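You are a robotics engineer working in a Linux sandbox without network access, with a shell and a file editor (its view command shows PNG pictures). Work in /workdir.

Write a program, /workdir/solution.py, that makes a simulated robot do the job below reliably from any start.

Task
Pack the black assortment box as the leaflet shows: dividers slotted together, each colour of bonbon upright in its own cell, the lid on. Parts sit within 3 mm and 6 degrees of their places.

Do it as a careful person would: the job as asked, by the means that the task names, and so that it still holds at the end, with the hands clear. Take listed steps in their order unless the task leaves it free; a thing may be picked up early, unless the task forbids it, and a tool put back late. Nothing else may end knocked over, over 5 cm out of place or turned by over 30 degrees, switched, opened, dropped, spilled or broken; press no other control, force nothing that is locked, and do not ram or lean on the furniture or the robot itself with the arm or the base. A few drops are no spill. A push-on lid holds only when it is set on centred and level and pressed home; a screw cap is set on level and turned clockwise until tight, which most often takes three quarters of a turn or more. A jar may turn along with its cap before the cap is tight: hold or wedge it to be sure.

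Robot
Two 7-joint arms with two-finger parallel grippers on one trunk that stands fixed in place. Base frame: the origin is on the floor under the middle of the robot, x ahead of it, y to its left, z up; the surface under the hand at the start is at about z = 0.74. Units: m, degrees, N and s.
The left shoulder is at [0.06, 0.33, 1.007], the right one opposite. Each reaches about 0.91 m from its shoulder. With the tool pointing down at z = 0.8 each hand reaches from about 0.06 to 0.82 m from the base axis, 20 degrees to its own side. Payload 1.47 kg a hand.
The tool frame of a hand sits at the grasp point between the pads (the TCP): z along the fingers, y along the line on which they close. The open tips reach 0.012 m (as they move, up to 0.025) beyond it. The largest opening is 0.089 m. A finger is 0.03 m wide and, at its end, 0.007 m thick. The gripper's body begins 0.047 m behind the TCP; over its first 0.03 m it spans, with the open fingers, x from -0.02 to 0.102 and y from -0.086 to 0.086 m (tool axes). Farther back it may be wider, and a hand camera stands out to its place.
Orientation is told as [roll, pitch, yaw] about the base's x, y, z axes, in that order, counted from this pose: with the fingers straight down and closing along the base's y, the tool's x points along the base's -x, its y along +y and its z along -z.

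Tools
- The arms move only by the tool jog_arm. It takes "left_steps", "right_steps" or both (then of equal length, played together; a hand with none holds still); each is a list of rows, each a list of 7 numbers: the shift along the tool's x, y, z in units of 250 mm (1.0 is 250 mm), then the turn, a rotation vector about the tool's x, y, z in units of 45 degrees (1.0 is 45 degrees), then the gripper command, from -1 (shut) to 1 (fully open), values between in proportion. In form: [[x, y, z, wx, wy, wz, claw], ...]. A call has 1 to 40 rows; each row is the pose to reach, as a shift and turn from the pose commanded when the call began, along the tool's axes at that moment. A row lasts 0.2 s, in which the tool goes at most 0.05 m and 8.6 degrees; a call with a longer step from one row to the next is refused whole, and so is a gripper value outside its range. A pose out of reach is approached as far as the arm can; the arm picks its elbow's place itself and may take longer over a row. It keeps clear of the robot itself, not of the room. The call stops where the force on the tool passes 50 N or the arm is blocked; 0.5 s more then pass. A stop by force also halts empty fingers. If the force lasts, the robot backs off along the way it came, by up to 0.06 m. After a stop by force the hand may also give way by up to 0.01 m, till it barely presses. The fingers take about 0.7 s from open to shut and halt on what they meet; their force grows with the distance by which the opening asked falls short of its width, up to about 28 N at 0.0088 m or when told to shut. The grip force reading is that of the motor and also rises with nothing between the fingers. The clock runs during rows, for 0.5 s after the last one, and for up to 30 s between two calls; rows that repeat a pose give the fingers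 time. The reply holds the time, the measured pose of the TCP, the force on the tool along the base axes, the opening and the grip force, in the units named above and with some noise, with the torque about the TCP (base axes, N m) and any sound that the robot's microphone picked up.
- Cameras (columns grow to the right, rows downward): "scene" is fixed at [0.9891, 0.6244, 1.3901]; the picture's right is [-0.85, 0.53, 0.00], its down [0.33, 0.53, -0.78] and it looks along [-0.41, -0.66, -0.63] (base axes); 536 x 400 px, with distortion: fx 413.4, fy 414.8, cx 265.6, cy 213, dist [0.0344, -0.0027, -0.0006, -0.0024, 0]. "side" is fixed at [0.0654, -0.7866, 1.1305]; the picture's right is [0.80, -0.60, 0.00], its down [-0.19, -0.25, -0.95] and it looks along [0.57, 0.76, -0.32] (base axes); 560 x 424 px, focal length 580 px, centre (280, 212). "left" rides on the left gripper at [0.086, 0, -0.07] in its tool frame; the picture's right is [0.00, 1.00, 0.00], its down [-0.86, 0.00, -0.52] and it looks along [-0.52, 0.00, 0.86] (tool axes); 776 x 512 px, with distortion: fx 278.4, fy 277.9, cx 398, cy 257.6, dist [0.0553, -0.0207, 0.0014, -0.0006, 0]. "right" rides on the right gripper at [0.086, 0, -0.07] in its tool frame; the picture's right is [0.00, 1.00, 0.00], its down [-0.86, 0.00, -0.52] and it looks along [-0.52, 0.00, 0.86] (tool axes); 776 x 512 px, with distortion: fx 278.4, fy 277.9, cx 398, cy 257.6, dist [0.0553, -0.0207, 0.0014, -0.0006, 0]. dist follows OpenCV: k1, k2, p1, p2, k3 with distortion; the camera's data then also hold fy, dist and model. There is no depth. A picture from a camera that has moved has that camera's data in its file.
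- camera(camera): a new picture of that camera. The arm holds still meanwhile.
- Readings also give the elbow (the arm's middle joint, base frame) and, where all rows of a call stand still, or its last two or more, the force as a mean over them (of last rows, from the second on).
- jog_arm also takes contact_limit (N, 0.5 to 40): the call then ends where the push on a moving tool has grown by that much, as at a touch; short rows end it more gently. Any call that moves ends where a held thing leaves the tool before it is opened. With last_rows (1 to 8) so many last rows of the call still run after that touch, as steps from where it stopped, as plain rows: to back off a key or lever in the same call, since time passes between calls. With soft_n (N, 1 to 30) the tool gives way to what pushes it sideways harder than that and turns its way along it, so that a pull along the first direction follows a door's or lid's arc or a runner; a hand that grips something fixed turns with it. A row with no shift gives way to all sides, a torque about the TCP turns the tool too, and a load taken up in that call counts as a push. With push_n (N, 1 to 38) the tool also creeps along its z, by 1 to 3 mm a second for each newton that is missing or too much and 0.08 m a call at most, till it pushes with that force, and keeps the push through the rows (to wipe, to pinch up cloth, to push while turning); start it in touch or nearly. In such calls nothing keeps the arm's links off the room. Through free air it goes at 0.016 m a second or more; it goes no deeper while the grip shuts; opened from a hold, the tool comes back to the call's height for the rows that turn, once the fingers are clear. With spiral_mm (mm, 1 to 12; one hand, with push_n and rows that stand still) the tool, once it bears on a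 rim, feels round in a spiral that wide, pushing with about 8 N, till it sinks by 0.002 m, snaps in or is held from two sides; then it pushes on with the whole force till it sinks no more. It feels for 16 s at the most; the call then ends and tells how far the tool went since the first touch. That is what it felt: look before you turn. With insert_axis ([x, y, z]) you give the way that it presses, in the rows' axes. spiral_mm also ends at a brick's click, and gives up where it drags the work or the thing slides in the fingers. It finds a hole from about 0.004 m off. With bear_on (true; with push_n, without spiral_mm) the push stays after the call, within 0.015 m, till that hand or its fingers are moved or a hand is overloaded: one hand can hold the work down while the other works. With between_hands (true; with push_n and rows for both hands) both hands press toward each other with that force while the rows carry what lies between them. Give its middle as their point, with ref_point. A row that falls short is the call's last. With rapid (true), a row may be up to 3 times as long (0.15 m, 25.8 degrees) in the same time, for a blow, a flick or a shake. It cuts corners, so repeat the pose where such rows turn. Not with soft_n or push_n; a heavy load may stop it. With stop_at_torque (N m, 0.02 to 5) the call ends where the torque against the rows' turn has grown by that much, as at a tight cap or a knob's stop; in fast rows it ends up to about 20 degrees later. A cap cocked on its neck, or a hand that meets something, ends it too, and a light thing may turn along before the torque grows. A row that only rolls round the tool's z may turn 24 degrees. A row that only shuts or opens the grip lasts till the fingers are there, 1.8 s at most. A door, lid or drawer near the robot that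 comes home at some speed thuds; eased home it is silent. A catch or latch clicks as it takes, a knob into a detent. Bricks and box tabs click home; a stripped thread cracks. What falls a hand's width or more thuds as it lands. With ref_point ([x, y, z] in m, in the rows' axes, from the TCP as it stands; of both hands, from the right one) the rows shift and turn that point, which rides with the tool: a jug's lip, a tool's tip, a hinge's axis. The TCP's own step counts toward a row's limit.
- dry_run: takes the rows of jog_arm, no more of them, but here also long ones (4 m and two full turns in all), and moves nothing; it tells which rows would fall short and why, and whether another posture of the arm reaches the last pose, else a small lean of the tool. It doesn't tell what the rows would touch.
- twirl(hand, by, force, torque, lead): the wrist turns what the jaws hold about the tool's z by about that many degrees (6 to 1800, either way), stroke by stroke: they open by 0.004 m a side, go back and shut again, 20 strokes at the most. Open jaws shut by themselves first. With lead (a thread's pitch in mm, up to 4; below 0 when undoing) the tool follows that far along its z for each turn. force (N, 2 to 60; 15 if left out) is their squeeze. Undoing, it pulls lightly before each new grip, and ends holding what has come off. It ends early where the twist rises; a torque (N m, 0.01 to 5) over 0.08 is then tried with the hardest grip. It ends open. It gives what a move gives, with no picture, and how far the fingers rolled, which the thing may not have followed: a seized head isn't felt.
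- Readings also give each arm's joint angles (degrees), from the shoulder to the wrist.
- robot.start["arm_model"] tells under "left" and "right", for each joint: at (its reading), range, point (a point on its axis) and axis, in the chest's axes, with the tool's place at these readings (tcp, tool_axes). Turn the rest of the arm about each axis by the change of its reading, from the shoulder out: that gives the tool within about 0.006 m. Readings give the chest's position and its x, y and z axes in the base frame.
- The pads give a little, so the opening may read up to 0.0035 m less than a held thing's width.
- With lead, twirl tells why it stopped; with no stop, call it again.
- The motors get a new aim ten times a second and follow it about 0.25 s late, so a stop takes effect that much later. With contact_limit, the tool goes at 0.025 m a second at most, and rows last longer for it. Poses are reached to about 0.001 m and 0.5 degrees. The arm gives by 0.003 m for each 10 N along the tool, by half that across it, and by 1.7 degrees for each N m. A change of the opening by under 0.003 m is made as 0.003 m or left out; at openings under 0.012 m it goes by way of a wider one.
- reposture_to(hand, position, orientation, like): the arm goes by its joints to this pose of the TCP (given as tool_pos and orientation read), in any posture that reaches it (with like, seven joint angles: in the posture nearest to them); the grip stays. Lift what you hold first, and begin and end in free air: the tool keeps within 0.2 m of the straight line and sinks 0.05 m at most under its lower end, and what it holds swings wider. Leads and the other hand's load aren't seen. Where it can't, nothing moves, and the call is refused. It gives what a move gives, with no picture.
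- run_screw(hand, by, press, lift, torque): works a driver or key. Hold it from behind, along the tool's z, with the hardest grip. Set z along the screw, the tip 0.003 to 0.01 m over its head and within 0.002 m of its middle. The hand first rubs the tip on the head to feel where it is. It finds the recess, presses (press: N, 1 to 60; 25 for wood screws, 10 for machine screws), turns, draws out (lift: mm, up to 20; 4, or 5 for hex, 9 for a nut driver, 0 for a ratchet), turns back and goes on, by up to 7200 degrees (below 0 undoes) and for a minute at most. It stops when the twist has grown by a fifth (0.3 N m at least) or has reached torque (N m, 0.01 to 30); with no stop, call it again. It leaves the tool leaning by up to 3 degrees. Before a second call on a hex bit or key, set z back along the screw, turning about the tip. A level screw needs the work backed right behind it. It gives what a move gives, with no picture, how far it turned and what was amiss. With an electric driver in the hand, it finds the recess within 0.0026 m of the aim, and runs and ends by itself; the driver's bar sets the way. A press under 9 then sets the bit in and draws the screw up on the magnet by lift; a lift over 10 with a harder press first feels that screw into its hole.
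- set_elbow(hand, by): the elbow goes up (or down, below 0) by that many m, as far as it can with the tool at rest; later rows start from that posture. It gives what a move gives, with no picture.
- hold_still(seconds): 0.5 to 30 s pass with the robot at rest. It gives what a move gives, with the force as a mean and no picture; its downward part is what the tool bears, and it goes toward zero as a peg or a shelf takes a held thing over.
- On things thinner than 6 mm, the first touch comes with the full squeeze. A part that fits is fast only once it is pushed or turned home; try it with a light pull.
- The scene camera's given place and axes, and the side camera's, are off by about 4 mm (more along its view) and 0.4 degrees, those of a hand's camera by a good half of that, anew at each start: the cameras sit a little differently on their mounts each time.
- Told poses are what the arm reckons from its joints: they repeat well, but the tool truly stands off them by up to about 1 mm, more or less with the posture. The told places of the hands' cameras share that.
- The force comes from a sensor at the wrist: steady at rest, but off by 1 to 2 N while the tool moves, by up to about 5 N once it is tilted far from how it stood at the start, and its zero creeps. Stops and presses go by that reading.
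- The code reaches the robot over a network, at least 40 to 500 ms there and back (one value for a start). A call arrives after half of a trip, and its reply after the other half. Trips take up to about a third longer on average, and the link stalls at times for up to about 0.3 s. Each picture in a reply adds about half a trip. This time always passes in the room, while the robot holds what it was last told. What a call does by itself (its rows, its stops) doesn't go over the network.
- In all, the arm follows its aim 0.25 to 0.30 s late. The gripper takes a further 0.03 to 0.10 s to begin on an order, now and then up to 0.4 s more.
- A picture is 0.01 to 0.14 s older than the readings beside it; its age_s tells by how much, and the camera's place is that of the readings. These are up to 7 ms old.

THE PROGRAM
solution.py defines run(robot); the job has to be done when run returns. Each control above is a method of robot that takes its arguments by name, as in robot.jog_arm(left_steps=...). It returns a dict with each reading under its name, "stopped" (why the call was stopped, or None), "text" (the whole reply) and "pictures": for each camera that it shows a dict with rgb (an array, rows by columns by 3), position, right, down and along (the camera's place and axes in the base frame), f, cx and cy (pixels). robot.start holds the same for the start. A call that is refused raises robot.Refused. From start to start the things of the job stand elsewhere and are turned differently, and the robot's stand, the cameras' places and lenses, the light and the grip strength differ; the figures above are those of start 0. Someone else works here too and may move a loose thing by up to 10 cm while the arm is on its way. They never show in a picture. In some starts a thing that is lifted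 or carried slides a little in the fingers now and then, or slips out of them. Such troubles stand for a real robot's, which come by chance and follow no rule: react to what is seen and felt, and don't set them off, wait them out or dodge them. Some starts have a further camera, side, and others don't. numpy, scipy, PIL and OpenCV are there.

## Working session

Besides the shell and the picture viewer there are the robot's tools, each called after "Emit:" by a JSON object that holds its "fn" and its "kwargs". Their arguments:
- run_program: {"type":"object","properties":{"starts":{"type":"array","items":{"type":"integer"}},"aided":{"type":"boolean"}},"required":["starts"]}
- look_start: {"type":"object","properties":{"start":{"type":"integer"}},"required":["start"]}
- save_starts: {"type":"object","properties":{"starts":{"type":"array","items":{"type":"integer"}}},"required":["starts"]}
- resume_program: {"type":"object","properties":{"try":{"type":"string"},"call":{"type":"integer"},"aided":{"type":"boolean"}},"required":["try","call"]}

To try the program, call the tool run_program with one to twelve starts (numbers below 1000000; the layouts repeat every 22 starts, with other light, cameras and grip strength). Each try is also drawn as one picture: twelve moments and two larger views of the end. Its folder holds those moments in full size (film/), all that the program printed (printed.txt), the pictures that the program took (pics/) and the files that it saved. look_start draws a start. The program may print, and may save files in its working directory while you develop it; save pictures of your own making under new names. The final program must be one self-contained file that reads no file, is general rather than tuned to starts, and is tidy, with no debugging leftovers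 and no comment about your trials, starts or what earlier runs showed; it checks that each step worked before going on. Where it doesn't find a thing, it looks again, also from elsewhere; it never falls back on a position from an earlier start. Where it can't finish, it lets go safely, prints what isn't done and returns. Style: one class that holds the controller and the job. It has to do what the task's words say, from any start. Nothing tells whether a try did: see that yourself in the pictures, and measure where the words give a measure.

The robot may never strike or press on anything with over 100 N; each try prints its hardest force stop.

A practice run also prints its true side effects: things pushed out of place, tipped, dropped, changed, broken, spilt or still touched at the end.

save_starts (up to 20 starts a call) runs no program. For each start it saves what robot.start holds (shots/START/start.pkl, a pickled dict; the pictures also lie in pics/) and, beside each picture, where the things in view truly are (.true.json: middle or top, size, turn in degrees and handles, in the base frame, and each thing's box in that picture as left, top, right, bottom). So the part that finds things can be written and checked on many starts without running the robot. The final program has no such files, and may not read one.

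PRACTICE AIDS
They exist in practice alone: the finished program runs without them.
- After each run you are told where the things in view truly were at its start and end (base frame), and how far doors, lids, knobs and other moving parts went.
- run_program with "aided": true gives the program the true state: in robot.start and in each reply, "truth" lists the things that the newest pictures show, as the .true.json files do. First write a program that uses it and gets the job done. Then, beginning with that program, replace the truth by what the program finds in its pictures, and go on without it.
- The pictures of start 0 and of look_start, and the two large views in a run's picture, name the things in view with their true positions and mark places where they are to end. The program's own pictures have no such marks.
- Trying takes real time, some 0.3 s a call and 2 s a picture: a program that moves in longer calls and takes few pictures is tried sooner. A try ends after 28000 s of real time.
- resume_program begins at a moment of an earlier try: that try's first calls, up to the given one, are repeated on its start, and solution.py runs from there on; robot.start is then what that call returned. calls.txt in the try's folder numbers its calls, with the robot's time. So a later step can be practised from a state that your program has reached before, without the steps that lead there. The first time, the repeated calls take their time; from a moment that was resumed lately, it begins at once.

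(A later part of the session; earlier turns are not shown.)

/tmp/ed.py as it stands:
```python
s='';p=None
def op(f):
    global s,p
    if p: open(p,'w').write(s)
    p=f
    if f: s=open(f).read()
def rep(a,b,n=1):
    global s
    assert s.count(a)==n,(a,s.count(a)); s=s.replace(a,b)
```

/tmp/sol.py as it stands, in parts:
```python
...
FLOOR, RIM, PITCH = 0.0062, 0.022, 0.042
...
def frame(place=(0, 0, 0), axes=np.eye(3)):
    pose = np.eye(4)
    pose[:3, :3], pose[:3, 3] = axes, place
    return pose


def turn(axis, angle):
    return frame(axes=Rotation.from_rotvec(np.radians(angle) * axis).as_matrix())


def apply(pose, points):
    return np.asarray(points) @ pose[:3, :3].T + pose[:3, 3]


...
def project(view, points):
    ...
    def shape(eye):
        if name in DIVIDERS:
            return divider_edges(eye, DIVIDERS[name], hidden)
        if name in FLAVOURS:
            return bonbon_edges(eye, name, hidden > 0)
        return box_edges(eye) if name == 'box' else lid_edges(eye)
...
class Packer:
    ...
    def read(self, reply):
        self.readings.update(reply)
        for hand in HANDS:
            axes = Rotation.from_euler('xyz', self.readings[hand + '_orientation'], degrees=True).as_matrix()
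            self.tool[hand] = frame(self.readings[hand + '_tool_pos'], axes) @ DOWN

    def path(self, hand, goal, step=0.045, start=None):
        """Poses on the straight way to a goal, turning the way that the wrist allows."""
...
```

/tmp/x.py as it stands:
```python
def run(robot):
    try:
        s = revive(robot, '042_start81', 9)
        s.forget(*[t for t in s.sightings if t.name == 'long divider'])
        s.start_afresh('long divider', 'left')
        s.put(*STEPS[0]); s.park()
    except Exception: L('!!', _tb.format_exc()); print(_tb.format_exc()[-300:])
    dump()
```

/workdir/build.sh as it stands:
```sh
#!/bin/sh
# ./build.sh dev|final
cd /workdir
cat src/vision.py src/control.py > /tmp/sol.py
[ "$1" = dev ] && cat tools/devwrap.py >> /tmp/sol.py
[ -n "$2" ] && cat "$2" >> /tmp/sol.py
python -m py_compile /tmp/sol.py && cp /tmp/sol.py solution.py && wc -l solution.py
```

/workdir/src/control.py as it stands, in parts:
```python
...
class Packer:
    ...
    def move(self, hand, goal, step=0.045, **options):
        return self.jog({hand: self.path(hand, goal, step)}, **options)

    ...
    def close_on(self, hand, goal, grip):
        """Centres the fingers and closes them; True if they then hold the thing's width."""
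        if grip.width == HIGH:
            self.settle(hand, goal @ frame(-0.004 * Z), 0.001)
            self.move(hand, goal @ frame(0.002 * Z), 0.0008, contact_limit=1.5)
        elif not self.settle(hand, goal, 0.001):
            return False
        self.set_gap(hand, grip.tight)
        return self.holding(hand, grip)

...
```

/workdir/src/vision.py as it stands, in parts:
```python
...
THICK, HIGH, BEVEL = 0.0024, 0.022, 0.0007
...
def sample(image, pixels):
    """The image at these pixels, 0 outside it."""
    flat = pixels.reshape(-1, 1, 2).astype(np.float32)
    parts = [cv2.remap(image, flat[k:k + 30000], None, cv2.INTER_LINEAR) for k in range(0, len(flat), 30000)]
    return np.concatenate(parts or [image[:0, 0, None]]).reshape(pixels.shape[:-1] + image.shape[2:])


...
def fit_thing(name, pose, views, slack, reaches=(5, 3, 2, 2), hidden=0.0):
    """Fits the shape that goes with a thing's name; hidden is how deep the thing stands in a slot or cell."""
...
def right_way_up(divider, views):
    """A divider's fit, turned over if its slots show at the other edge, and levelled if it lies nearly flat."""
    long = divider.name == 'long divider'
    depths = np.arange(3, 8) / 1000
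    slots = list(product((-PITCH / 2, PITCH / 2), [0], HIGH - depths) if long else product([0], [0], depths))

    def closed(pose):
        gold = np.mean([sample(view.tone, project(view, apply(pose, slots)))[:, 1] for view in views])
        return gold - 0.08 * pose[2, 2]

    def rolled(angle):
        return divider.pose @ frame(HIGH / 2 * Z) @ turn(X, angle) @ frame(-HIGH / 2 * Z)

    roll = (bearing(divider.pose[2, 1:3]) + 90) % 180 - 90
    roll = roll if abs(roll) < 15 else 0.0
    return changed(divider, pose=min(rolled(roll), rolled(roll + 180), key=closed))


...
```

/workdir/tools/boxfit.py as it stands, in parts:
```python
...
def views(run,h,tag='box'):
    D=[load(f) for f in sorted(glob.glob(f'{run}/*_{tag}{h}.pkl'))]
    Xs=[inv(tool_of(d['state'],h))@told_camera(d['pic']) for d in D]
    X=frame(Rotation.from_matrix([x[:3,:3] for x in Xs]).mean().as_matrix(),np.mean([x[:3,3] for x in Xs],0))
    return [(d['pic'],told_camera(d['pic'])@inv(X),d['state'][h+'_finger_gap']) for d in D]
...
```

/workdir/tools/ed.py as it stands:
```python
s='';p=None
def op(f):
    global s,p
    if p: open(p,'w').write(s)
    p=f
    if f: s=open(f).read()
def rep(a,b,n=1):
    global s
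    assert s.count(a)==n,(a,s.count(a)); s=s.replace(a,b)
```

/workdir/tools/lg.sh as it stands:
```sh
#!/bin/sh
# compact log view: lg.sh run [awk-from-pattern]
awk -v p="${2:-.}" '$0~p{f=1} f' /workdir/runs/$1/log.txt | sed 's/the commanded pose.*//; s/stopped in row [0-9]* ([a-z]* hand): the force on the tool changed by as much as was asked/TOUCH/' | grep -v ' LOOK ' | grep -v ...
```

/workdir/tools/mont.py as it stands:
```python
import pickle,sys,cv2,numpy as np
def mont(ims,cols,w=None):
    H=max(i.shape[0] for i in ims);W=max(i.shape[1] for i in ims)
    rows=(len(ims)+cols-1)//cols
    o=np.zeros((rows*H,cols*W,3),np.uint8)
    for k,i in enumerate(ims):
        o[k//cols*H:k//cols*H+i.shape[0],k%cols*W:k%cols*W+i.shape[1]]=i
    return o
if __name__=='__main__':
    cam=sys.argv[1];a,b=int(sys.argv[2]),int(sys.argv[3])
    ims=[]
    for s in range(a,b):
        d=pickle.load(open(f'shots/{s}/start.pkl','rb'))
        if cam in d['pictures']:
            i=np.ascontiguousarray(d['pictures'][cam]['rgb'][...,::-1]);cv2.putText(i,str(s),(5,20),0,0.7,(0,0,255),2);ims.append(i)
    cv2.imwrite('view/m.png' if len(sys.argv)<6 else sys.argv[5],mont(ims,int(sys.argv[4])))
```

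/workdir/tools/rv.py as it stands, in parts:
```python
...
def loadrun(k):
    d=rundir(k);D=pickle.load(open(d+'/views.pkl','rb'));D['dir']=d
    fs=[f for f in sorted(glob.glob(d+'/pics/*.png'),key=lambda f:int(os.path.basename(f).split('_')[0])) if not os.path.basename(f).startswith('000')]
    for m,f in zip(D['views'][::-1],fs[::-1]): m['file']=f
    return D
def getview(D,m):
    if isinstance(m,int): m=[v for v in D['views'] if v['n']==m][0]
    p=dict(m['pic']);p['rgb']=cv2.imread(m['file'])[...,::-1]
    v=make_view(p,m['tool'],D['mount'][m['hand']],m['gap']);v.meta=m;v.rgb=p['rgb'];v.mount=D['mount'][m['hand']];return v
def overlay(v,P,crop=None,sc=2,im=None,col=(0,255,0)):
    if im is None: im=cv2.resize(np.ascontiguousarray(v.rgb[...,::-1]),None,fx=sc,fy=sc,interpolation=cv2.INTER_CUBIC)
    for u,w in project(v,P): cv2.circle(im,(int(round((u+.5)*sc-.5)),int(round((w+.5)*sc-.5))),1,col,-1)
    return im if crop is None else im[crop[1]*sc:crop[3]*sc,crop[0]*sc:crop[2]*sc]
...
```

```bash
cd /workdir && cat tools/rv.py; cat tools/devwrap.py; ls runs/044_start81 runs/044_start81/pics | head -40
```

```text
import sys,pickle,glob,os
sys.path.insert(0,'/workdir/tools')
exec(open('/workdir/src/vision.py').read()+open('/workdir/src/control.py').read())
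from mont import mont
np.set_printoptions(precision=4,suppress=True,linewidth=200)
def rundir(k): return glob.glob(f'/workdir/runs/{int(k):03d}_*')[0] if isinstance(k,int) else '/workdir/runs/'+k
def loadrun(k):
    d=rundir(k);D=pickle.load(open(d+'/views.pkl','rb'));D['dir']=d
    fs=[f for f in sorted(glob.glob(d+'/pics/*.png'),key=lambda f:int(os.path.basename(f).split('_')[0])) if not os.path.basename(f).startswith('000')]
    for m,f in zip(D['views'][::-1],fs[::-1]): m['file']=f
    return D
def getview(D,m):
    if isinstance(m,int): m=[v for v in D['views'] if v['n']==m][0]
    p=dict(m['pic']);p['rgb']=cv2.imread(m['file'])[...,::-1]
    v=make_view(p,m['tool'],D['mount'][m['hand']],m['gap']);v.meta=m;v.rgb=p['rgb'];v.mount=D['mount'][m['hand']];return v
def overlay(v,P,crop=None,sc=2,im=None,col=(0,255,0)):
    if im is None: im=cv2.resize(np.ascontiguousarray(v.rgb[...,::-1]),None,fx=sc,fy=sc,interpolation=cv2.INTER_CUBIC)
    for u,w in project(v,P): cv2.circle(im,(int(round((u+.5)*sc-.5)),int(round((w+.5)*sc-.5))),1,col,-1)
    return im if crop is None else im[crop[1]*sc:crop[3]*sc,crop[0]*sc:crop[2]*sc]
def mapimg(D):
    im=np.zeros(D['to_tall'].shape+(3,),np.uint8)+200;im[D['to_low']==0]=(120,120,120);im[D['to_tall']==0]=(0,0,160)
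    for s in D['sightings']:
        c=((s.pose[:2,3]-AREA[0])/MAP_CELL).round().astype(int);cv2.circle(im,(int(c[1]),int(c[0])),3,(0,160,0) if s.name in FLAVOURS else (200,0,0),-1)
    return np.ascontiguousarray(im[::-1,::-1])

# ---- development logging ----
import pickle as _pk, traceback as _tb, copy as _cp, glob as _gl
_log = open('log.txt', 'w'); _S = Record(n=0, views=[], packer=None, cur=[], states={})
def L(*a): print(*a, file=_log, flush=True)
def _r(v, k=1, n=1): return '[' + ' '.join(f'{x * k:.{n}f}' for x in np.ravel(v)) + ']'
def _rv(T): return Rotation.from_matrix(T[:3, :3]).as_rotvec(degrees=True)
_SKIP = ('<module>', 'run', 'pack', 'put', 'w', 'jog', '_jog', '_look', '<genexpr>', '_plan', '_fit', 'glide', 'move', 'traced', 'fetch', '<listcomp>')
def _who(): return '/'.join(f.name for f in _tb.extract_stack()[:-2] if f.name not in _SKIP and 'solution' in f.filename)
def _truth(name, p):
    c = [t for t in _S.cur if name.split()[0] in t['name']]
    if not c: return ''
    t = min(c, key=lambda t: norm(np.array(t['centre']) - p))
    return f"TRUE {_r(t['centre'], 1e3, 0)} y{t['yaw']:.0f} t{t['tilt']}"
class _Robot:
    def __init__(s, r): s.r = r; s.start = r.start; s.Refused = r.Refused
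    def __getattr__(s, k):
        def w(**kw):
            try: o = getattr(s.r, k)(**kw)
            except s.Refused as e: L('!! REFUSED', k, e); raise
            _S.n += 1; _S.last = o
            if k == 'camera': _S.cur = o.get('truth') or []
            if k == 'reposture_to': L(f"{_S.n} !! REPOSTURE {kw['hand']} {o[kw['hand'] + '_joint angles']} {o['stopped']}")
            return o
        return w
_jog0, _look0, _plan0, _fit0, _run0 = Packer.jog, Packer.look, Packer.plan, fit_thing, run
def _jog(s, paths, **o):
    r = _jog0(s, paths, **o); R = s.readings
    for h, p in paths.items():
        e = s.tool[h][:3, 3] - p[-1][:3, 3]
        note = [l[:170] for l in R['text'].split('\n') if not l.startswith(('left_', 'right_', 't:', 'chest', 'left joints', 'right joints'))]
        if any('left the tool' in l or 'reach' in l or 'blocked' in l or 'heard' in l or 'sound' in l for l in note): note.insert(0, '!!')
        L(f"{_S.n} t{R['t']:.0f} {_who()} {h[0]} {_r(s.tool[h][:3, 3], 1e3)} e{_r(e, 1e3)}{norm(_rv(s.tool[h] @ inv(p[-1]))):.1f} F{_r(R[h + '_wrist_force'])} g{R[h + '_finger_gap'] * 1e3:.1f}/{R[h + '_grasp_force']} q{_r(np.array(R[h + '_joint angles'])[[0, 2, 6]], 1, 0)}", *note)
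    return r
def _look(s, h):
    v = _look0(s, h); p = _S.last['pictures'][h]
    _S.views.append(dict(n=_S.n, hand=h, who=_who(), pic={k: x for k, x in p.items() if k != 'rgb'}, tool=v.tool, mount=s.mount[h], gap=v.gap, truth=_S.cur, box=s.box))
    _S.packer = s; L(f'{_S.n} LOOK {_who()} {h[0]}')
    if h in s.loads:
        ld = s.loads[h]; P = s.tool[h] @ ld.held; c = apply(P, {'lid': 0.026}.get(ld.name, 0.011 if ld.name in DIVIDERS else 0.001) * Z)
        T = [t for t in _S.cur if ld.name.split()[0] in t['name']]
        if T: t = min(T, key=lambda t: norm(t['centre'] - c)); L(f"   HELD {ld.name} true-thought(tool) {_r((t['centre'] - c) @ s.tool[h][:3, :3], 1e3)} tilt {t['tilt']} vs {lean(P):.0f}")
    return v
def _plan(s, thing, *a, **k):
    p = _plan0(s, thing, *a, **k); t = thing.pose @ p.grip.pose
    L(f'   PLAN {thing.name} {_r(thing.pose[:3, 3], 1e3, 0)} lean {lean(thing.pose):.0f} {p.hand} yaw {wrap(bearing(t[:, 1]) - 90):.0f} tilt {np.degrees(np.arcsin(t[2, 0])):.0f} cost {p.cost:.2f} crowd {s.crowding(thing, p.grip):.2f} room {s.room(t):.3f} twist {posture(p.hand, t).twist:.0f} spare {posture(p.hand, t).spare:.3f}')
    return p
def _line(f, pose, w):
    d = inv(pose) @ f.pose
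    L(f'   FIT {w} {f.name} {_r(f.pose[:3, 3], 1e3)} y{bearing(f.pose[:, 0]):.1f} l{lean(f.pose):.1f} d{_r(f.pose[:3, 3] - pose[:3, 3], 1e3)}{_r(_rv(d))} {f.share:.2f}/{f.count}', _truth(f.name, f.pose[:3, 3]) if f.pose[2, 3] > .5 else '')
def _fit(name, pose, views, *a, **k):
    f = _fit0(name, pose, views, *a, **k); w = _who()
    if 'find_' not in w and 'best_stance' not in w and '_in_cell' not in w: _line(f, pose, w.replace('/refine', '').split('/')[-1])
    return f
Packer.jog, Packer.look, Packer.plan, fit_thing = _jog, _look, _plan, _fit
_bs0, _ff0 = best_stance, find_fallen
def best_stance(b, v): f = _bs0(b, v); _line(f, b.pose, 'stance'); return f
_oc0 = offset_in_cell
def offset_in_cell(n, seat, v):
    o = _oc0(n, seat, v)
    L('   !! CELL none' if o is None else '   CELL ' + _r(o[:2], 1e3), n, _r(seat[:2, 3], 1e3), _truth(n, seat[:3, 3]))
    return o
def find_fallen(*a):
    fs = _ff0(*a)
    for f in fs: _line(f, f.pose, 'fallen')
    return fs
def _trace(name):
    f = getattr(Packer, name)
    def traced(s, *a, **k):
        if name == 'put': _S.states[_S.n] = _cp.deepcopy({k: v for k, v in vars(s).items() if k not in ('robot', 'readings')}); L('== PUT', a[0], 'at call', _S.n)
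        elif name != 'take': L('   !!', name, *[x for x in a if isinstance(x, str)])
        r = f(s, *a, **k)
        if name == 'take' and not r: L('   !! take failed', a[0].name)
        return r
    setattr(Packer, name, traced)
for _n in ('put', 'take', 'search', 'nudge', 'hand_over', 'set_down', 'start_afresh', 'search_box', 'lift_out'): _trace(_n)
def dump():
    s = _S.packer; _S.states[_S.n] = {k: v for k, v in vars(s).items() if k not in ('robot', 'readings')}
    _pk.dump(dict(views=_S.views, mount=s.mount, to_tall=s.to_tall, to_low=s.to_low, sightings=s.sightings, states=_S.states), open('views.pkl', 'wb'))
def run(robot):
    try: _run0(_Robot(robot))
    except Exception: L('!!', _tb.format_exc()); print(_tb.format_exc()[-300:])
    dump()
def revive(robot, name, call):
    """A Packer as it was at a call where a put began (or at the end of that try)."""
    D = _pk.load(open(f'/workdir/runs/{name}/views.pkl', 'rb'))
    r = _Robot(robot); st = dict(r.hold_still(seconds=0.5)); st['pictures'] = {h: r.camera(camera=h)['pictures'][h] for h in HANDS}; r.start = st
    s = Packer(r); _S.packer = s
    if 'states' in D: vars(s).update({k: v for k, v in D['states'][call].items() if k not in ('aim', 'tool', 'gap', 'loads')})
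    else: s.mount = D['mount']; s.to_tall, s.to_low = D['to_tall'], D['to_low']; s.box = D['views'][-1]['box']
    for t in s.sightings: t.hidden = getattr(t, 'hidden', 0.008 * getattr(t, 'in_holder', 0))
    return s

def go_on(robot, name, call, upto=10, prepare=None):
    try:
        s = revive(robot, name, call)
        if prepare: prepare(s)
        for nm, seat in STEPS[len(s.done):upto]:
            s.put(nm, seat); s.done.append((nm, seat))
        s.park()
    except Exception: L('!!', _tb.format_exc()); print(_tb.format_exc()[-300:])
    dump()
runs/044_start81:
calls.txt
film
film.png
log.txt
pics
printed.txt
solution.py
views.pkl

runs/044_start81/pics:
045_left.json
045_left.png
046_right.json
046_right.png
049_left.json
049_left.png
051_left.json
051_left.png
054_left.json
054_left.png
056_left.json
056_left.png
063_right.json
063_right.png
065_right.json
065_right.png
070_right.json
070_right.png
072_right.json
072_right.png
079_left.json
079_left.png
082_left.json
082_left.png
086_left.json
086_left.png
089_left.json
089_left.png
093_left.json
```

```bash
cd /workdir && cat tools/mont.py; cat > /tmp/a.py <<'E'
exec(open('/workdir/tools/rv.py').read())
D=loadrun('044_start81')
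ims=[]
for n in (9,11,16,18):
    v=getview(D,n)
    P=frame((0.5645,0.0735,0.7405))@turn(Z,3.6)@turn(X,90)
    c=project(v,apply(P,(0,0,0.011))).astype(int)
    im=overlay(v,apply(P,list(product((-PITCH/2,PITCH/2),[0],[.003,.005,.007,.015,.017,.019]))),sc=2)
    ims.append(im[max(0,2*c[1]-330):,2*c[0]-200:2*c[0]+200][:640])
h=min(i.shape[0] for i in ims)
cv2.imwrite('/tmp/a.png',np.hstack([i[:h] for i in ims]))
E
python3 /tmp/a.py
```

```text
import pickle,sys,cv2,numpy as np
def mont(ims,cols,w=None):
    H=max(i.shape[0] for i in ims);W=max(i.shape[1] for i in ims)
    rows=(len(ims)+cols-1)//cols
    o=np.zeros((rows*H,cols*W,3),np.uint8)
    for k,i in enumerate(ims):
        o[k//cols*H:k//cols*H+i.shape[0],k%cols*W:k%cols*W+i.shape[1]]=i
    return o
if __name__=='__main__':
    cam=sys.argv[1];a,b=int(sys.argv[2]),int(sys.argv[3])
    ims=[]
    for s in range(a,b):
        d=pickle.load(open(f'shots/{s}/start.pkl','rb'))
        if cam in d['pictures']:
            i=np.ascontiguousarray(d['pictures'][cam]['rgb'][...,::-1]);cv2.putText(i,str(s),(5,20),0,0.7,(0,0,255),2);ims.append(i)
    cv2.imwrite('view/m.png' if len(sys.argv)<6 else sys.argv[5],mont(ims,int(sys.argv[4])))
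```

View /tmp/a.png

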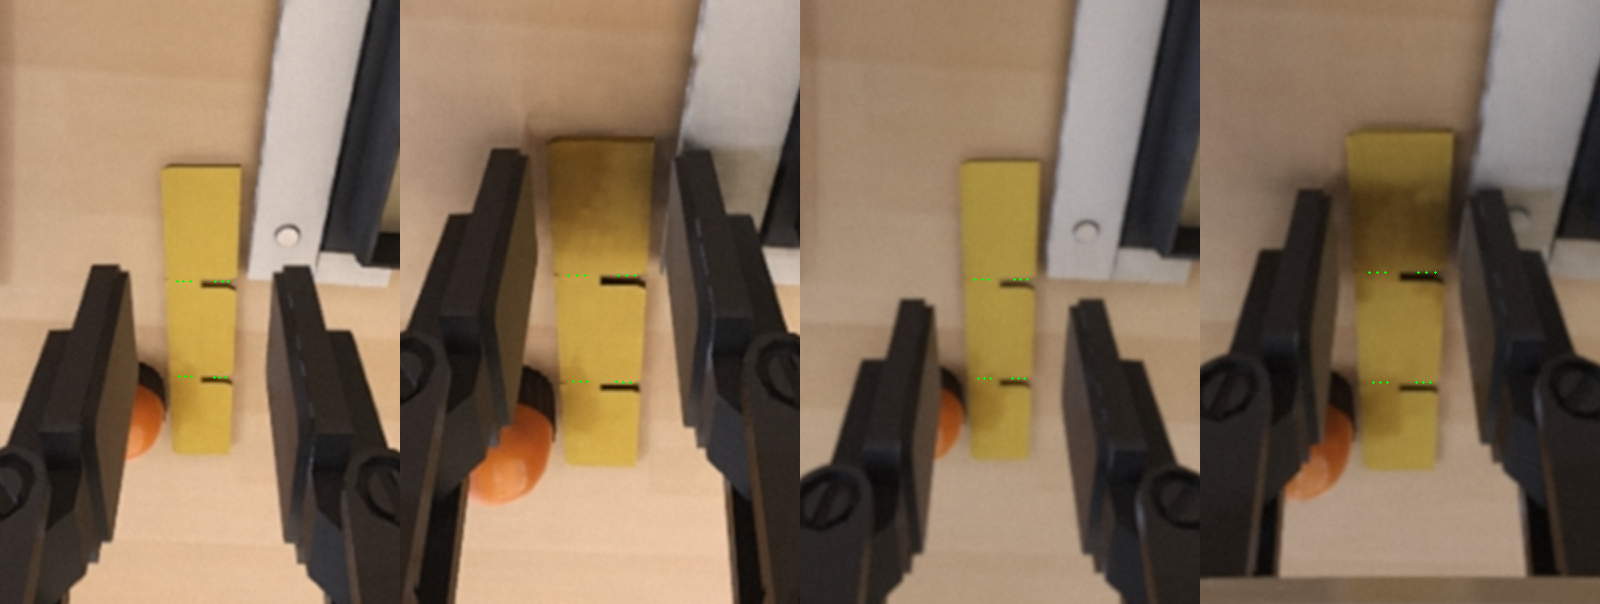

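```bash
cd /workdir && cat > /tmp/e.py <<'E'
exec(open('tools/ed.py').read())
op('src/vision.py')
rep("""    depths = np.arange(3, 8) / 1000
    slots = list(product((-PITCH / 2, PITCH / 2), [0], HIGH - depths) if long else product([0], [0], depths))

    def closed(pose):
        gold = np.mean([sample(view.tone, project(view, apply(pose, slots)))[:, 1] for view in views])
        return gold - 0.08 * pose[2, 2]
""","""    depths = np.arange(3, 8) / 1000
    slots = list(product((-PITCH / 2, PITCH / 2), [0], HIGH - depths) if long else product([0], [0], depths))
    across = np.array(slots)[:, None] + np.outer(np.linspace(-0.003, 0.003, 9), X)

    def closed(pose):
        gold = [sample(view.tone, project(view, apply(pose, across)))[..., 1] for view in views]
        return np.mean(np.min(gold, 2) - np.max(gold, 2)) - 0.08 * pose[2, 2]
""")
op(None)
E
python3 /tmp/e.py; cat > /tmp/a.py <<'E'
exec(open('/workdir/tools/rv.py').read())
import re
def sc(divider,views):
    long = divider.name == 'long divider'
    depths = np.arange(3, 8) / 1000
    slots = list(product((-PITCH / 2, PITCH / 2), [0], HIGH - depths) if long else product([0], [0], depths))
    across = np.array(slots)[:, None] + np.outer(np.linspace(-0.003, 0.003, 9), X)
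    out=[]
    for a in (0,180):
        pose=divider.pose @ frame(HIGH / 2 * Z) @ turn(X, a) @ frame(-HIGH / 2 * Z)
        t=np.array([sample(view.tone, project(view, apply(pose, across))) for view in views])
        out+= [np.mean(t[:,:,4,1]), np.mean(t[...,1].min(2)), np.mean(t[...,1].min(2)-t[...,1].max(2)),np.mean(t[...,2].min(2)-t[...,2].max(2))]
    return np.round(out,2)
import glob,os
for d in sorted(glob.glob('/workdir/runs/*')):
    if not os.path.exists(d+'/log.txt') or not os.path.exists(d+'/views.pkl'): continue
    txt=open(d+'/log.txt').read().split('\n')
    looks=[];D=None;seen=0
    for i,l in enumerate(txt):
        m=re.match(r'(\d+) LOOK',l)
        if m: looks.append(int(m.group(1)))
        m=re.match(r'\s+FIT (fallen|study) (\w+ divider) \[(.*?)\] y(\S+) l(\S+)',l)
        if m and abs(float(m.group(5))-90)<12 and not txt[i-1].startswith('   FIT study'):
            try:
                D=D or loadrun(os.path.basename(d))
                vs=[getview(D,n) for n in looks[-2:]]
            except Exception as e: continue
            p=np.array(m.group(3).split(),float)/1000
            c=[]
            for r in (90,-90):
                f=fit_thing(m.group(2),frame(p)@turn(Z,float(m.group(4)))@turn(X,r),vs,(3,3,3,2,2,3))
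                c.append(f)
            f=max(c,key=lambda f:f.share)
            seen+=1
            if seen<7: print(os.path.basename(d),looks[-1],m.group(1),m.group(2)[:5],round(f.share,2),sc(f,vs))
E
python3 /tmp/a.py
```

```text
042_start81 22 fallen long  0.92 [-0.05 -0.08 -0.6  -0.24  0.58  0.57 -0.03 -0.02]
042_start81 26 study long  0.96 [-0.12 -0.14 -0.81 -0.37  0.64  0.62 -0.03 -0.03]
042_start81 37 fallen long  0.79 [ 0.22  0.22 -0.35 -0.36  0.64  0.61 -0.04 -0.03]
042_start81 41 study long  0.94 [ 0.85  0.46 -0.59 -1.07  0.61  0.6  -0.05 -0.07]
042_start81 48 study long  0.77 [ 0.59  0.57 -0.05 -0.06  0.62  0.44 -0.39 -0.74]
042_start81 54 study long  0.85 [ 0.59  0.56 -0.05 -0.1   0.65  0.44 -0.36 -0.8 ]
044_start81 7 fallen long  0.8 [ 0.3   0.21 -0.37 -0.33  0.64  0.62 -0.03 -0.02]
044_start81 11 study long  0.87 [ 0.65  0.41 -0.54 -1.02  0.61  0.6  -0.03 -0.03]
044_start81 18 study long  0.85 [ 0.61  0.57 -0.06 -0.1   0.61  0.44 -0.37 -0.81]
044_start81 24 study long  0.83 [ 0.59  0.56 -0.05 -0.06  0.64  0.45 -0.44 -0.76]
044_start81 31 study long  0.94 [ 0.82  0.46 -0.56 -1.06  0.62  0.6  -0.04 -0.07]
044_start81 37 study long  0.9 [ 0.48  0.38 -0.5  -0.89  0.66  0.64 -0.04 -0.04]
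```

```bash
cd /workdir && tools/lg.sh 044_start81 | cut -c1-200 | grep -B6 -A4 'close_on' | head -90
```

```text
   PLAN long divider [564 74 741] lean 90 left yaw -176 tilt 0 cost 7.50 crowd 6.73 room 0.140 twist 31 spare 0.155
88 t216 take/travel l [564.4 63.3 814.5] e[0.1 0.4 -0.0]0.3 F[0.4 0.2 -0.8] g27.9/0.1 q[47 -22 22]
   FIT confirm long divider [564.2 73.6 740.6] y3.7 l89.8 d[0.4 -0.2 -0.0][-0.2 0.2 0.3] 0.96/69 TRUE [566 63 741] y4 t90
90 t219 take l [564.8 62.3 769.1] e[0.1 -0.4 -0.4]0.3 F[0.5 0.7 -0.8] g27.6/0.1 q[45 -19 20]
   FIT study long divider [564.1 73.8 740.4] y3.7 l90.1 d[-0.1 0.2 -0.2][0.3 0.0 -0.6] 0.92/132 TRUE [566 63 741] y4 t90
   FIT study long divider [564.2 73.9 740.6] y3.6 l89.9 d[0.1 0.1 0.2][-0.2 -0.0 0.1] 0.92/66 TRUE [566 63 741] y4 t90
92 t220 take/close_on/settle l [564.7 62.3 768.7] e[-0.2 -0.5 0.5]0.3 F[0.6 0.3 -0.7] g27.9/0.1 q[45 -20 21]
93 t222 take/close_on l [564.8 62.4 765.1] e[-0.1 -0.4 2.9]0.3 F[0.4 0.4 0.0] g27.9/0.0 q[45 -19 21] TOUCH; 
94 t224 take/close_on/set_gap l [565.8 63.6 767.4] e[1.0 1.2 2.3]0.3 F[-0.3 1.5 1.5] g19.2/0.2 q[45 -20 21] !! stopped in row 1 (left hand): the held thing left the tool; 
95 t225 take/let_go/set_gap l [565.6 63.1 767.0] e[-0.2 -0.5 -0.4]0.0 F[-0.4 0.3 0.1] g27.9/0.0 q[45 -20 21]
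96 t226 take/let_go l [565.8 63.8 812.4] e[0.1 0.4 0.0]0.1 F[0.3 1.1 -0.7] g27.9/0.1 q[46 -21 22]
   !! take failed long divider
   PLAN long divider [565 52 741] lean 90 right yaw -176 tilt 1 cost 9.06 crowd 9.24 room 0.180 twist -36 spare 0.118
--
   PLAN long divider [565 71 741] lean 90 left yaw -175 tilt 0 cost 7.19 crowd 7.42 room 0.187 twist 36 spare 0.194
137 t306 take/travel l [515.5 55.1 814.8] e[-0.3 -0.0 0.4]0.3 F[0.1 0.0 -0.7] g27.9/0.0 q[18 14 42]
   FIT confirm long divider [565.8 70.7 740.9] y5.2 l89.9 d[0.6 0.2 -0.0][-0.1 0.2 -0.2] 0.96/54 TRUE [567 60 741] y5 t90
139 t309 take l [516.8 55.1 769.4] e[-0.1 -0.2 -0.2]0.3 F[-0.1 0.3 -0.6] g27.9/0.0 q[19 13 43]
   FIT study long divider [566.0 70.7 741.0] y5.2 l89.8 d[0.2 0.0 0.1][-0.1 -0.0 -0.1] 0.87/94 TRUE [567 60 741] y5 t90
   FIT study long divider [565.4 70.7 741.1] y5.2 l89.8 d[-0.6 -0.1 0.1][-0.0 0.0 -0.0] 0.77/40 TRUE [567 60 741] y5 t90
141 t310 take/close_on/settle l [517.8 55.7 768.8] e[0.8 0.3 0.1]0.1 F[0.6 0.8 -0.5] g27.9/0.0 q[19 13 43]
142 t312 take/close_on l [517.4 55.3 765.1] e[0.3 0.0 2.3]0.3 F[0.2 0.6 -0.2] g28.5/0.7 q[19 13 43] TOUCH; 
143 t314 take/close_on/set_gap l [518.1 55.1 767.5] e[0.7 -0.2 2.4]0.3 F[0.1 0.9 0.6] g18.3/0.1 q[19 13 43] !! stopped in row 1 (left hand): the held thing left the tool; 
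144 t315 take/let_go/set_gap l [518.0 55.1 767.4] e[-0.1 0.0 -0.1]0.0 F[0.0 0.3 -0.7] g28.5/0.0 q[19 13 43]
145 t317 take/let_go l [517.8 55.2 812.8] e[-0.1 0.0 0.3]0.0 F[0.3 0.3 -0.7] g28.5/0.1 q[18 14 42]
   !! take failed long divider
!! Traceback (most recent call last):
```

```bash
cd /workdir && tools/lg.sh 042_start81 | cut -c1-200 | grep -A1 -E 'PLAN|close_on|hand_over|!!' | grep -v '^--' | head -100
```

```text
   PLAN long divider [686 195 743] lean 0 left yaw 83 tilt 6 cost 2.27 crowd 2.26 room 0.134 twist -87 spare 0.086
11 t22 take/travel l [687.0 203.4 828.3] e[0.2 0.3 0.1]0.2 F[-0.4 0.1 -0.5] g19.5/0.1 q[30 -29 -103]
15 t27 take/close_on/set_gap l [684.6 198.8 779.0] e[-0.4 0.1 -0.2]0.2 F[0.2 0.1 0.2] g2.5/24.9 q[30 -28 -105]
16 t29 slide_home/carry/travel l [684.5 198.8 840.3] e[31.2 238.6 24.9]7.2 F[-0.1 -0.3 -0.4] g0.0/22.5 q[30 -29 -102] !! stopped in row 5 (left hand): the held thing left the tool; 
   !! start_afresh long divider left
17 t30 start_afresh/empty/let_go/set_gap l [684.8 198.8 840.7] e[0.3 0.0 0.4]0.1 F[0.2 0.0 0.0] g20.1/0.1 q[30 -29 -102]
   !! search long divider
19 t34 start_afresh/search/look_down/travel l [616.6 224.7 879.7] e[-0.4 0.0 -0.4]0.2 F[0.4 -0.5 0.1] g20.1/0.1 q[41 -37 -76]
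   PLAN long divider [685 196 752] lean 90 left yaw 83 tilt -0 cost 4.34 crowd 4.49 room 0.164 twist -89 spare 0.099
23 t42 take/travel l [680.7 246.6 825.3] e[0.4 0.0 -0.4]0.2 F[0.2 0.1 0.0] g27.9/0.0 q[30 -30 -103]
27 t46 take/close_on/settle l [680.2 247.1 780.7] e[-0.1 0.1 0.2]0.2 F[0.3 0.1 -0.4] g27.9/0.1 q[29 -28 -103]
28 t48 take/close_on l [680.1 247.0 777.1] e[-0.2 -0.0 2.6]0.2 F[0.1 0.0 0.3] g27.9/0.0 q[29 -28 -103] TOUCH; 
29 t50 take/close_on/set_gap l [680.2 247.0 777.3] e[0.1 0.0 0.2]0.0 F[0.6 -0.1 -0.1] g22.0/17.7 q[29 -28 -103]
   !! hand_over
30 t51 hand_over l [680.1 247.2 789.3] e[-0.0 0.2 0.2]0.1 F[0.2 0.1 -0.1] g22.0/18.2 q[29 -28 -103]
31 t55 hand_over/travel l [530.3 89.4 853.9] e[70.3 74.4 -6.1]33.9 F[0.4 0.2 -0.1] g19.2/0.1 q[41 -29 -42] !! stopped in row 18 (left hand): the held thing left the tool; 
   !! start_afresh long divider left
32 t56 start_afresh/empty/let_go/set_gap l [530.4 89.5 854.2] e[0.1 0.1 0.3]0.2 F[0.4 -0.1 -0.1] g28.5/0.0 q[41 -29 -42]
   !! search long divider
34 t60 start_afresh/search/look_down/travel l [450.8 106.7 880.8] e[-0.1 0.1 0.7]0.2 F[-0.1 -0.4 -0.1] g28.5/0.1 q[58 -29 4]
   PLAN long divider [565 74 742] lean 90 left yaw -176 tilt 0 cost 1.49 crowd 1.68 room 0.105 twist 30 spare 0.122
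38 t67 take/travel l [603.2 65.2 817.0] e[0.7 0.1 0.7]0.2 F[-0.2 -0.2 0.0] g28.5/0.1 q[52 -32 15]
   !! take failed long divider
   PLAN long divider [565 52 741] lean 90 right yaw -176 tilt 0 cost 1.87 crowd 1.94 room 0.093 twist -32 spare 0.045
45 t81 take/travel r [613.8 66.6 816.9] e[0.2 0.6 1.8]0.3 F[0.1 0.0 0.5] g27.6/0.1 q[49 -22 23]
   !! take failed long divider
   PLAN long divider [564 52 740] lean 90 right yaw -177 tilt -0 cost 2.58 crowd 2.66 room 0.105 twist -33 spare 0.055
51 t88 take/travel r [600.1 65.3 814.3] e[-0.5 0.1 0.5]0.3 F[0.1 0.2 0.5] g27.6/0.0 q[50 -22 23]
55 t92 take/close_on/settle r [600.9 65.4 769.9] e[0.3 0.3 1.2]0.2 F[-2.3 -0.2 4.3] g27.6/0.1 q[49 -20 23]
56 t93 take/close_on/settle r [600.9 65.5 769.9] e[0.4 0.6 1.9]0.2 F[-1.2 -0.4 4.2] g27.9/0.0 q[49 -20 23]
57 t94 take/close_on/settle r [600.9 65.5 769.9] e[0.6 0.9 2.6]0.3 F[-2.2 0.0 5.5] g27.6/0.1 q[49 -20 23]
58 t95 take/close_on/settle r [600.8 64.7 769.9] e[0.7 0.3 3.2]0.3 F[-1.2 -0.1 6.4] g27.9/0.3 q[49 -20 23]
59 t96 take/close_on r [600.6 64.7 770.0] e[-0.1 -0.4 7.3]0.3 F[0.0 0.4 1.7] g27.6/0.1 q[49 -20 23] TOUCH; 
60 t97 take/close_on/set_gap r [600.4 63.5 770.1] e[-0.2 -1.2 0.1]0.1 F[0.9 -1.3 2.6] g18.9/0.6 q[49 -20 23]
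61 t98 take/let_go/set_gap r [599.6 64.6 770.1] e[-1.0 -0.1 0.1]0.1 F[-0.3 1.3 2.3] g27.9/0.0 q[50 -20 23]
   !! take failed long divider
   PLAN long divider [565 52 741] lean 90 right yaw -177 tilt 0 cost 5.40 crowd 5.47 room 0.093 twist -32 spare 0.046
63 t101 take/travel r [612.5 65.7 814.8] e[-0.7 -0.1 -0.0]0.4 F[0.0 0.0 0.0] g27.9/0.1 q[48 -20 24]
   !! take failed long divider
   PLAN long divider [564 52 741] lean 90 right yaw -176 tilt 1 cost 5.67 crowd 5.76 room 0.109 twist -33 spare 0.057
69 t108 take/travel r [600.3 64.8 814.2] e[0.3 -0.6 -0.8]0.4 F[0.3 -0.3 0.1] g27.9/0.1 q[49 -20 24]
   !! take failed long divider
   PLAN long divider [565 52 741] lean 90 right yaw -177 tilt 1 cost 8.02 crowd 8.21 room 0.192 twist -37 spare 0.129
75 t116 take/travel r [513.4 59.9 814.7] e[-0.0 0.0 0.5]0.3 F[0.2 0.2 0.2] g27.9/0.1 q[57 -20 28]
   !! take failed long divider
   PLAN long divider [565 52 741] lean 90 right yaw -177 tilt 1 cost 8.14 crowd 8.33 room 0.192 twist -37 spare 0.129
81 t122 take/travel r [514.1 60.2 814.8] e[0.7 0.3 0.6]0.3 F[0.0 0.1 0.2] g27.9/0.1 q[56 -19 29]
   !! take failed long divider
   PLAN long divider [564 74 740] lean 90 left yaw -176 tilt 1 cost 8.63 crowd 8.80 room 0.093 twist 29 spare 0.113
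88 t136 take/travel l [614.3 66.1 815.0] e[0.4 0.1 0.1]0.3 F[0.0 -0.1 -0.1] g28.5/0.1 q[50 -32 14]
   !! take failed long divider
   PLAN long divider [564 74 740] lean 90 left yaw -176 tilt 1 cost 8.64 crowd 8.86 room 0.192 twist 34 spare 0.198
94 t143 take/travel l [514.2 59.2 813.7] e[0.1 -0.6 -0.1]0.2 F[-0.1 0.5 -0.5] g28.5/0.0 q[64 -36 19]
   !! take failed long divider
   PLAN long divider [565 52 741] lean 90 left yaw 4 tilt -0 cost 10.71 crowd 9.90 room 0.249 twist -146 spare 0.198
100 t154 take/travel l [513.8 59.7 814.4] e[0.2 0.0 0.2]0.5 F[0.3 0.2 -0.3] g28.5/0.1 q[36 -5 -147]
104 t159 take/close_on/settle l [516.5 60.6 769.0] e[-0.3 0.6 -0.0]0.2 F[-0.1 0.3 -0.3] g28.5/0.2 q[36 -6 -149]
105 t161 take/close_on l [516.6 60.3 765.1] e[0.1 0.1 2.2]0.4 F[0.1 0.6 -0.1] g28.5/0.0 q[36 -6 -149] TOUCH; 
106 t162 take/close_on/set_gap l [516.6 60.1 765.4] e[0.0 -0.2 0.3]0.0 F[0.1 0.4 -0.4] g22.0/17.2 q[36 -6 -149]
   !! hand_over
107 t164 hand_over l [516.4 60.1 777.3] e[-0.4 -0.1 0.2]0.0 F[0.1 0.2 -0.1] g22.0/18.1 q[36 -6 -149]
108 t167 hand_over/travel l [498.0 45.0 848.6] e[38.0 30.0 -11.4]118.5 F[0.5 0.8 -0.3] g19.5/0.0 q[44 -14 -90] !! stopped in row 16 (left hand): the held thing left the tool; 
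   !! start_afresh long divider left
109 t168 start_afresh/empty/let_go/set_gap l [497.6 45.3 848.8] e[-0.4 0.3 0.2]0.2 F[0.2 0.7 -1.1] g28.5/0.1 q[44 -14 -90]
   !! search long divider
111 t172 start_afresh/search/look_down/travel l [506.8 61.9 880.1] e[0.6 0.0 -0.0]0.2 F[0.4 0.3 -0.6] g28.5/0.1 q[36 -11 -108]
   PLAN long divider [500 104 740] lean 90 left yaw -112 tilt -1 cost 0.60 crowd 0.81 room 0.246 twist 101 spare 0.213
115 t182 take/travel l [492.1 55.0 814.4] e[-0.0 0.5 -0.4]0.3 F[-0.1 1.0 -1.1] g28.5/0.1 q[66 -36 86]
119 t187 take/close_on/settle l [492.9 52.0 767.8] e[1.0 -0.3 -0.1]0.3 F[0.2 0.6 -0.3] g28.5/0.1 q[65 -33 85]
120 t188 take/close_on l [492.3 52.0 765.4] e[0.3 -0.4 3.5]0.2 F[0.2 0.8 0.1] g28.5/0.2 q[64 -32 84] TOUCH; 
121 t190 take/close_on/set_gap l [492.4 51.9 765.6] e[0.1 -0.1 0.2]0.0 F[0.6 0.9 -0.4] g22.0/17.6 q[64 -32 84]
   !! hand_over
122 t191 hand_over l [491.9 51.4 777.4] e[-0.3 -0.4 0.0]0.0 F[0.4 0.0 -0.4] g22.0/17.9 q[65 -33 85]
123 t196 hand_over/travel l [460.2 15.2 860.1] e[0.2 0.2 0.1]0.4 F[0.7 0.2 0.2] g22.0/16.8 q[41 -15 -34]
   PLAN long divider [510 5 834] lean 45 right yaw 180 tilt -0 cost -0.32 crowd 0.00 room 0.216 twist -15 spare 0.251
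124 t200 hand_over/take/travel r [511.2 -54.7 895.5] e[0.6 0.5 0.9]0.2 F[1.2 -0.2 0.4] g20.1/0.0 q[68 -55 -32]
   FIT confirm long divider [510.8 5.5 834.2] y-0.4 l44.8 d[0.5 0.7 0.2][0.1 0.4 -1.1] 0.67/48 TRUE [511 -3 842] y0 t45
126 t204 hand_over/take r [511.0 -18.8 859.7] e[-0.2 0.6 0.5]0.3 F[1.3 -0.4 0.5] g20.1/0.1 q[67 -49 -33]
   FIT study long divider [510.8 5.3 834.0] y-0.3 l43.7 d[-0.0 -0.2 -0.3][-1.1 0.3 -0.1] 0.52/75 TRUE [511 -3 842] y0 t45
128 t205 hand_over/take/close_on/set_gap r [511.0 -19.1 859.6] e[-0.1 0.1 0.2]0.4 F[1.1 -0.7 0.7] g2.5/24.2 q[67 -49 -34]
129 t206 hand_over/let_go/set_gap l [460.0 15.1 860.1] e[-0.1 0.0 0.1]0.3 F[0.4 0.2 0.2] g33.5/0.1 q[41 -15 -34]
130 t208 hand_over/let_go l [460.3 48.0 891.6] e[0.3 1.1 -0.2]0.3 F[0.5 0.1 -0.1] g33.5/0.1 q[39 -17 -30]
131 t211 hand_over/rest l [379.4 460.1 979.8] e[-0.6 0.1 -0.2]0.4 F[0.6 0.6 -0.4] g33.5/0.0 q[9 -27 -10]
132 t217 slide_home/carry/travel r [652.7 -43.4 815.8] e[-0.7 -0.4 0.2]0.1 F[0.1 0.1 0.1] g2.5/24.6 q[54 -46 -84]
140 !! REPOSTURE right [23.9, -33.0, -39.0, 137.8, -21.5, 70.3, -2.8] None
141 t238 slide_home/is_seated/look_down/travel r [558.9 -40.0 850.4] e[1.0 0.1 0.3]0.3 F[0.0 0.4 0.3] g13.9/0.0 q[49 -18 36]
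   PLAN short divider [605 205 743] lean 0 left yaw 83 tilt 0 cost 1.93 crowd 2.24 room 0.206 twist -86 spare 0.167
144 t246 take/travel l [607.0 224.2 828.9] e[0.0 -0.3 0.8]0.4 F[0.6 0.3 -0.5] g19.5/0.0 q[24 -15 -92]
148 t251 take/close_on/set_gap l [607.2 225.3 779.2] e[0.0 0.2 0.5]0.2 F[0.0 0.1 -0.2] g2.5/24.0 q[25 -15 -94]
149 t256 slide_home/carry/travel l [633.9 -19.2 816.6] e[0.5 0.0 0.9]0.2 F[0.7 0.7 -0.5] g2.5/24.6 q[47 -25 21]
   PLAN short divider [645 201 743] lean 0 left yaw 83 tilt 6 cost 2.13 crowd 2.20 room 0.180 twist -89 spare 0.129
158 t272 take/travel l [647.4 228.4 829.9] e[-0.4 0.4 0.9]0.1 F[0.6 0.2 -0.7] g20.1/0.0 q[16 -10 -98]
162 t277 take/close_on/set_gap l [646.8 222.9 779.1] e[-0.1 -0.1 0.3]0.2 F[0.4 0.4 -0.2] g2.5/24.2 q[15 -8 -98]
163 t282 slide_home/carry/travel l [632.0 -62.7 816.0] e[-0.3 -0.4 -0.1]0.4 F[0.3 0.3 -0.5] g2.5/24.6 q[51 -26 26]
   PLAN cherry [641 -188 759] lean 0 right yaw 165 tilt -0 cost 0.72 crowd 0.82 room 0.072 twist -29 spare 0.126
173 t304 take/travel r [642.6 -188.1 830.4] e[1.6 -0.2 -0.6]0.3 F[0.2 0.1 0.0] g44.0/0.1 q[36 -28 17]
177 t308 take/close_on/settle r [639.7 -184.8 782.6] e[1.2 -0.7 0.6]0.2 F[-0.1 0.1 0.1] g44.0/0.1 q[35 -25 16]
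178 t309 take/close_on/settle r [638.1 -184.3 781.1] e[0.3 -0.5 -0.5]0.2 F[0.1 0.1 0.1] g44.0/0.1 q[35 -25 16]
179 t311 take/close_on/set_gap r [638.6 -184.8 781.3] e[0.8 -1.0 -0.3]0.1 F[0.1 0.1 0.1] g27.6/7.8 q[35 -25 16]
180 t314 drop_in/carry/travel r [675.9 0.5 815.9] e[0.9 -0.1 0.5]0.3 F[0.3 0.0 0.1] g27.6/6.7 q[40 -25 64]
```

```bash
cd /workdir && cat > /tmp/e.py <<'E'
exec(open('tools/ed.py').read())
op('src/control.py')
rep("""            self.move(hand, goal @ frame(0.002 * Z), 0.0008, contact_limit=1.5)
""","""            self.move(hand, goal @ frame(0.002 * Z), 0.0008, contact_limit=1.5)
            self.move(hand, self.aim[hand] @ frame(0.0012 * Z))
""")
rep('''        """Centres the fingers and closes them; True if they then hold the thing's width."""''',
'''        """Centres the fingers and closes them; True if they then hold the thing's width.

        Round a lying divider the tips bear lightly on the table, or they would ride up on its thin edges.
        """''')
op(None)
E
python3 /tmp/e.py && ./build.sh dev /tmp/x.py && python3 -c "import ast;ast.parse(open('solution.py').read())"
```

```text
1581 solution.py
```

Emit:
{"fn": "resume_program", "kwargs": {"try": "042_start81", "call": 33, "aided": true}}

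```text
start 81: the program ran to its end; ended at 242 s after 126 calls; force stops 0; side effects: none; picture: runs/045_start81/film.png
truly, at the start (base frame, m): long divider middle [0.685, 0.196, 0.755], turned -97.0 degrees; short divider middle [0.606, 0.206, 0.755], turned -97.0 degrees; short divider middle [0.645, 0.201, 0.755], turned -97.0 degrees; lemon bonbon middle [0.545, -0.326, 0.753], turned -24.0 degrees; espresso bonbon middle [0.534, -0.038, 0.753], turned 66.0 degrees; cherry bonbon middle [0.639, -0.184, 0.761], turned 98.0 degrees; apricot bonbon middle [0.537, 0.088, 0.753], turned -147.0 degrees; coconut bonbon middle [0.743, -0.147, 0.753], turned 119.0 degrees; lime bonbon middle [0.738, -0.242, 0.753], turned -64.0 degrees; clear gift lid middle [0.863, 0.163, 0.766], turned -101.0 degrees; divider holder middle [0.645, 0.201, 0.746], turned -97.0 degrees; rose bonbon middle [0.602, -0.258, 0.761], turned -90.0 degrees; assortment box middle [0.653, -0.04, 0.751], turned -90.0 degrees; marble slab middle [0.633, -0.285, 0.744], turned -90.0 degrees; blueberry bonbon middle [0.664, -0.312, 0.761], turned -90.0 degrees
truly, at the end (base frame, m): long divider middle [0.653, -0.041, 0.757], turned 90.0 degrees; short divider middle [0.605, 0.206, 0.755], turned -97.0 degrees; short divider middle [0.645, 0.201, 0.755], turned -97.0 degrees; lemon bonbon middle [0.545, -0.326, 0.753], turned -24.0 degrees; espresso bonbon middle [0.534, -0.038, 0.753], turned 66.0 degrees; cherry bonbon middle [0.639, -0.184, 0.761], turned 98.0 degrees; apricot bonbon middle [0.536, 0.092, 0.753], turned -149.0 degrees; coconut bonbon middle [0.743, -0.147, 0.753], turned 119.0 degrees; lime bonbon middle [0.738, -0.242, 0.753], turned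 -64.0 degrees; clear gift lid middle [0.863, 0.163, 0.766], turned -101.0 degrees; rose bonbon middle [0.602, -0.258, 0.761], turned -90.0 degrees; marble slab middle [0.633, -0.285, 0.744], turned -90.0 degrees; blueberry bonbon middle [0.664, -0.312, 0.761], turned -90.0 degrees; divider holder middle [0.645, 0.201, 0.746], turned -97.0 degrees
```

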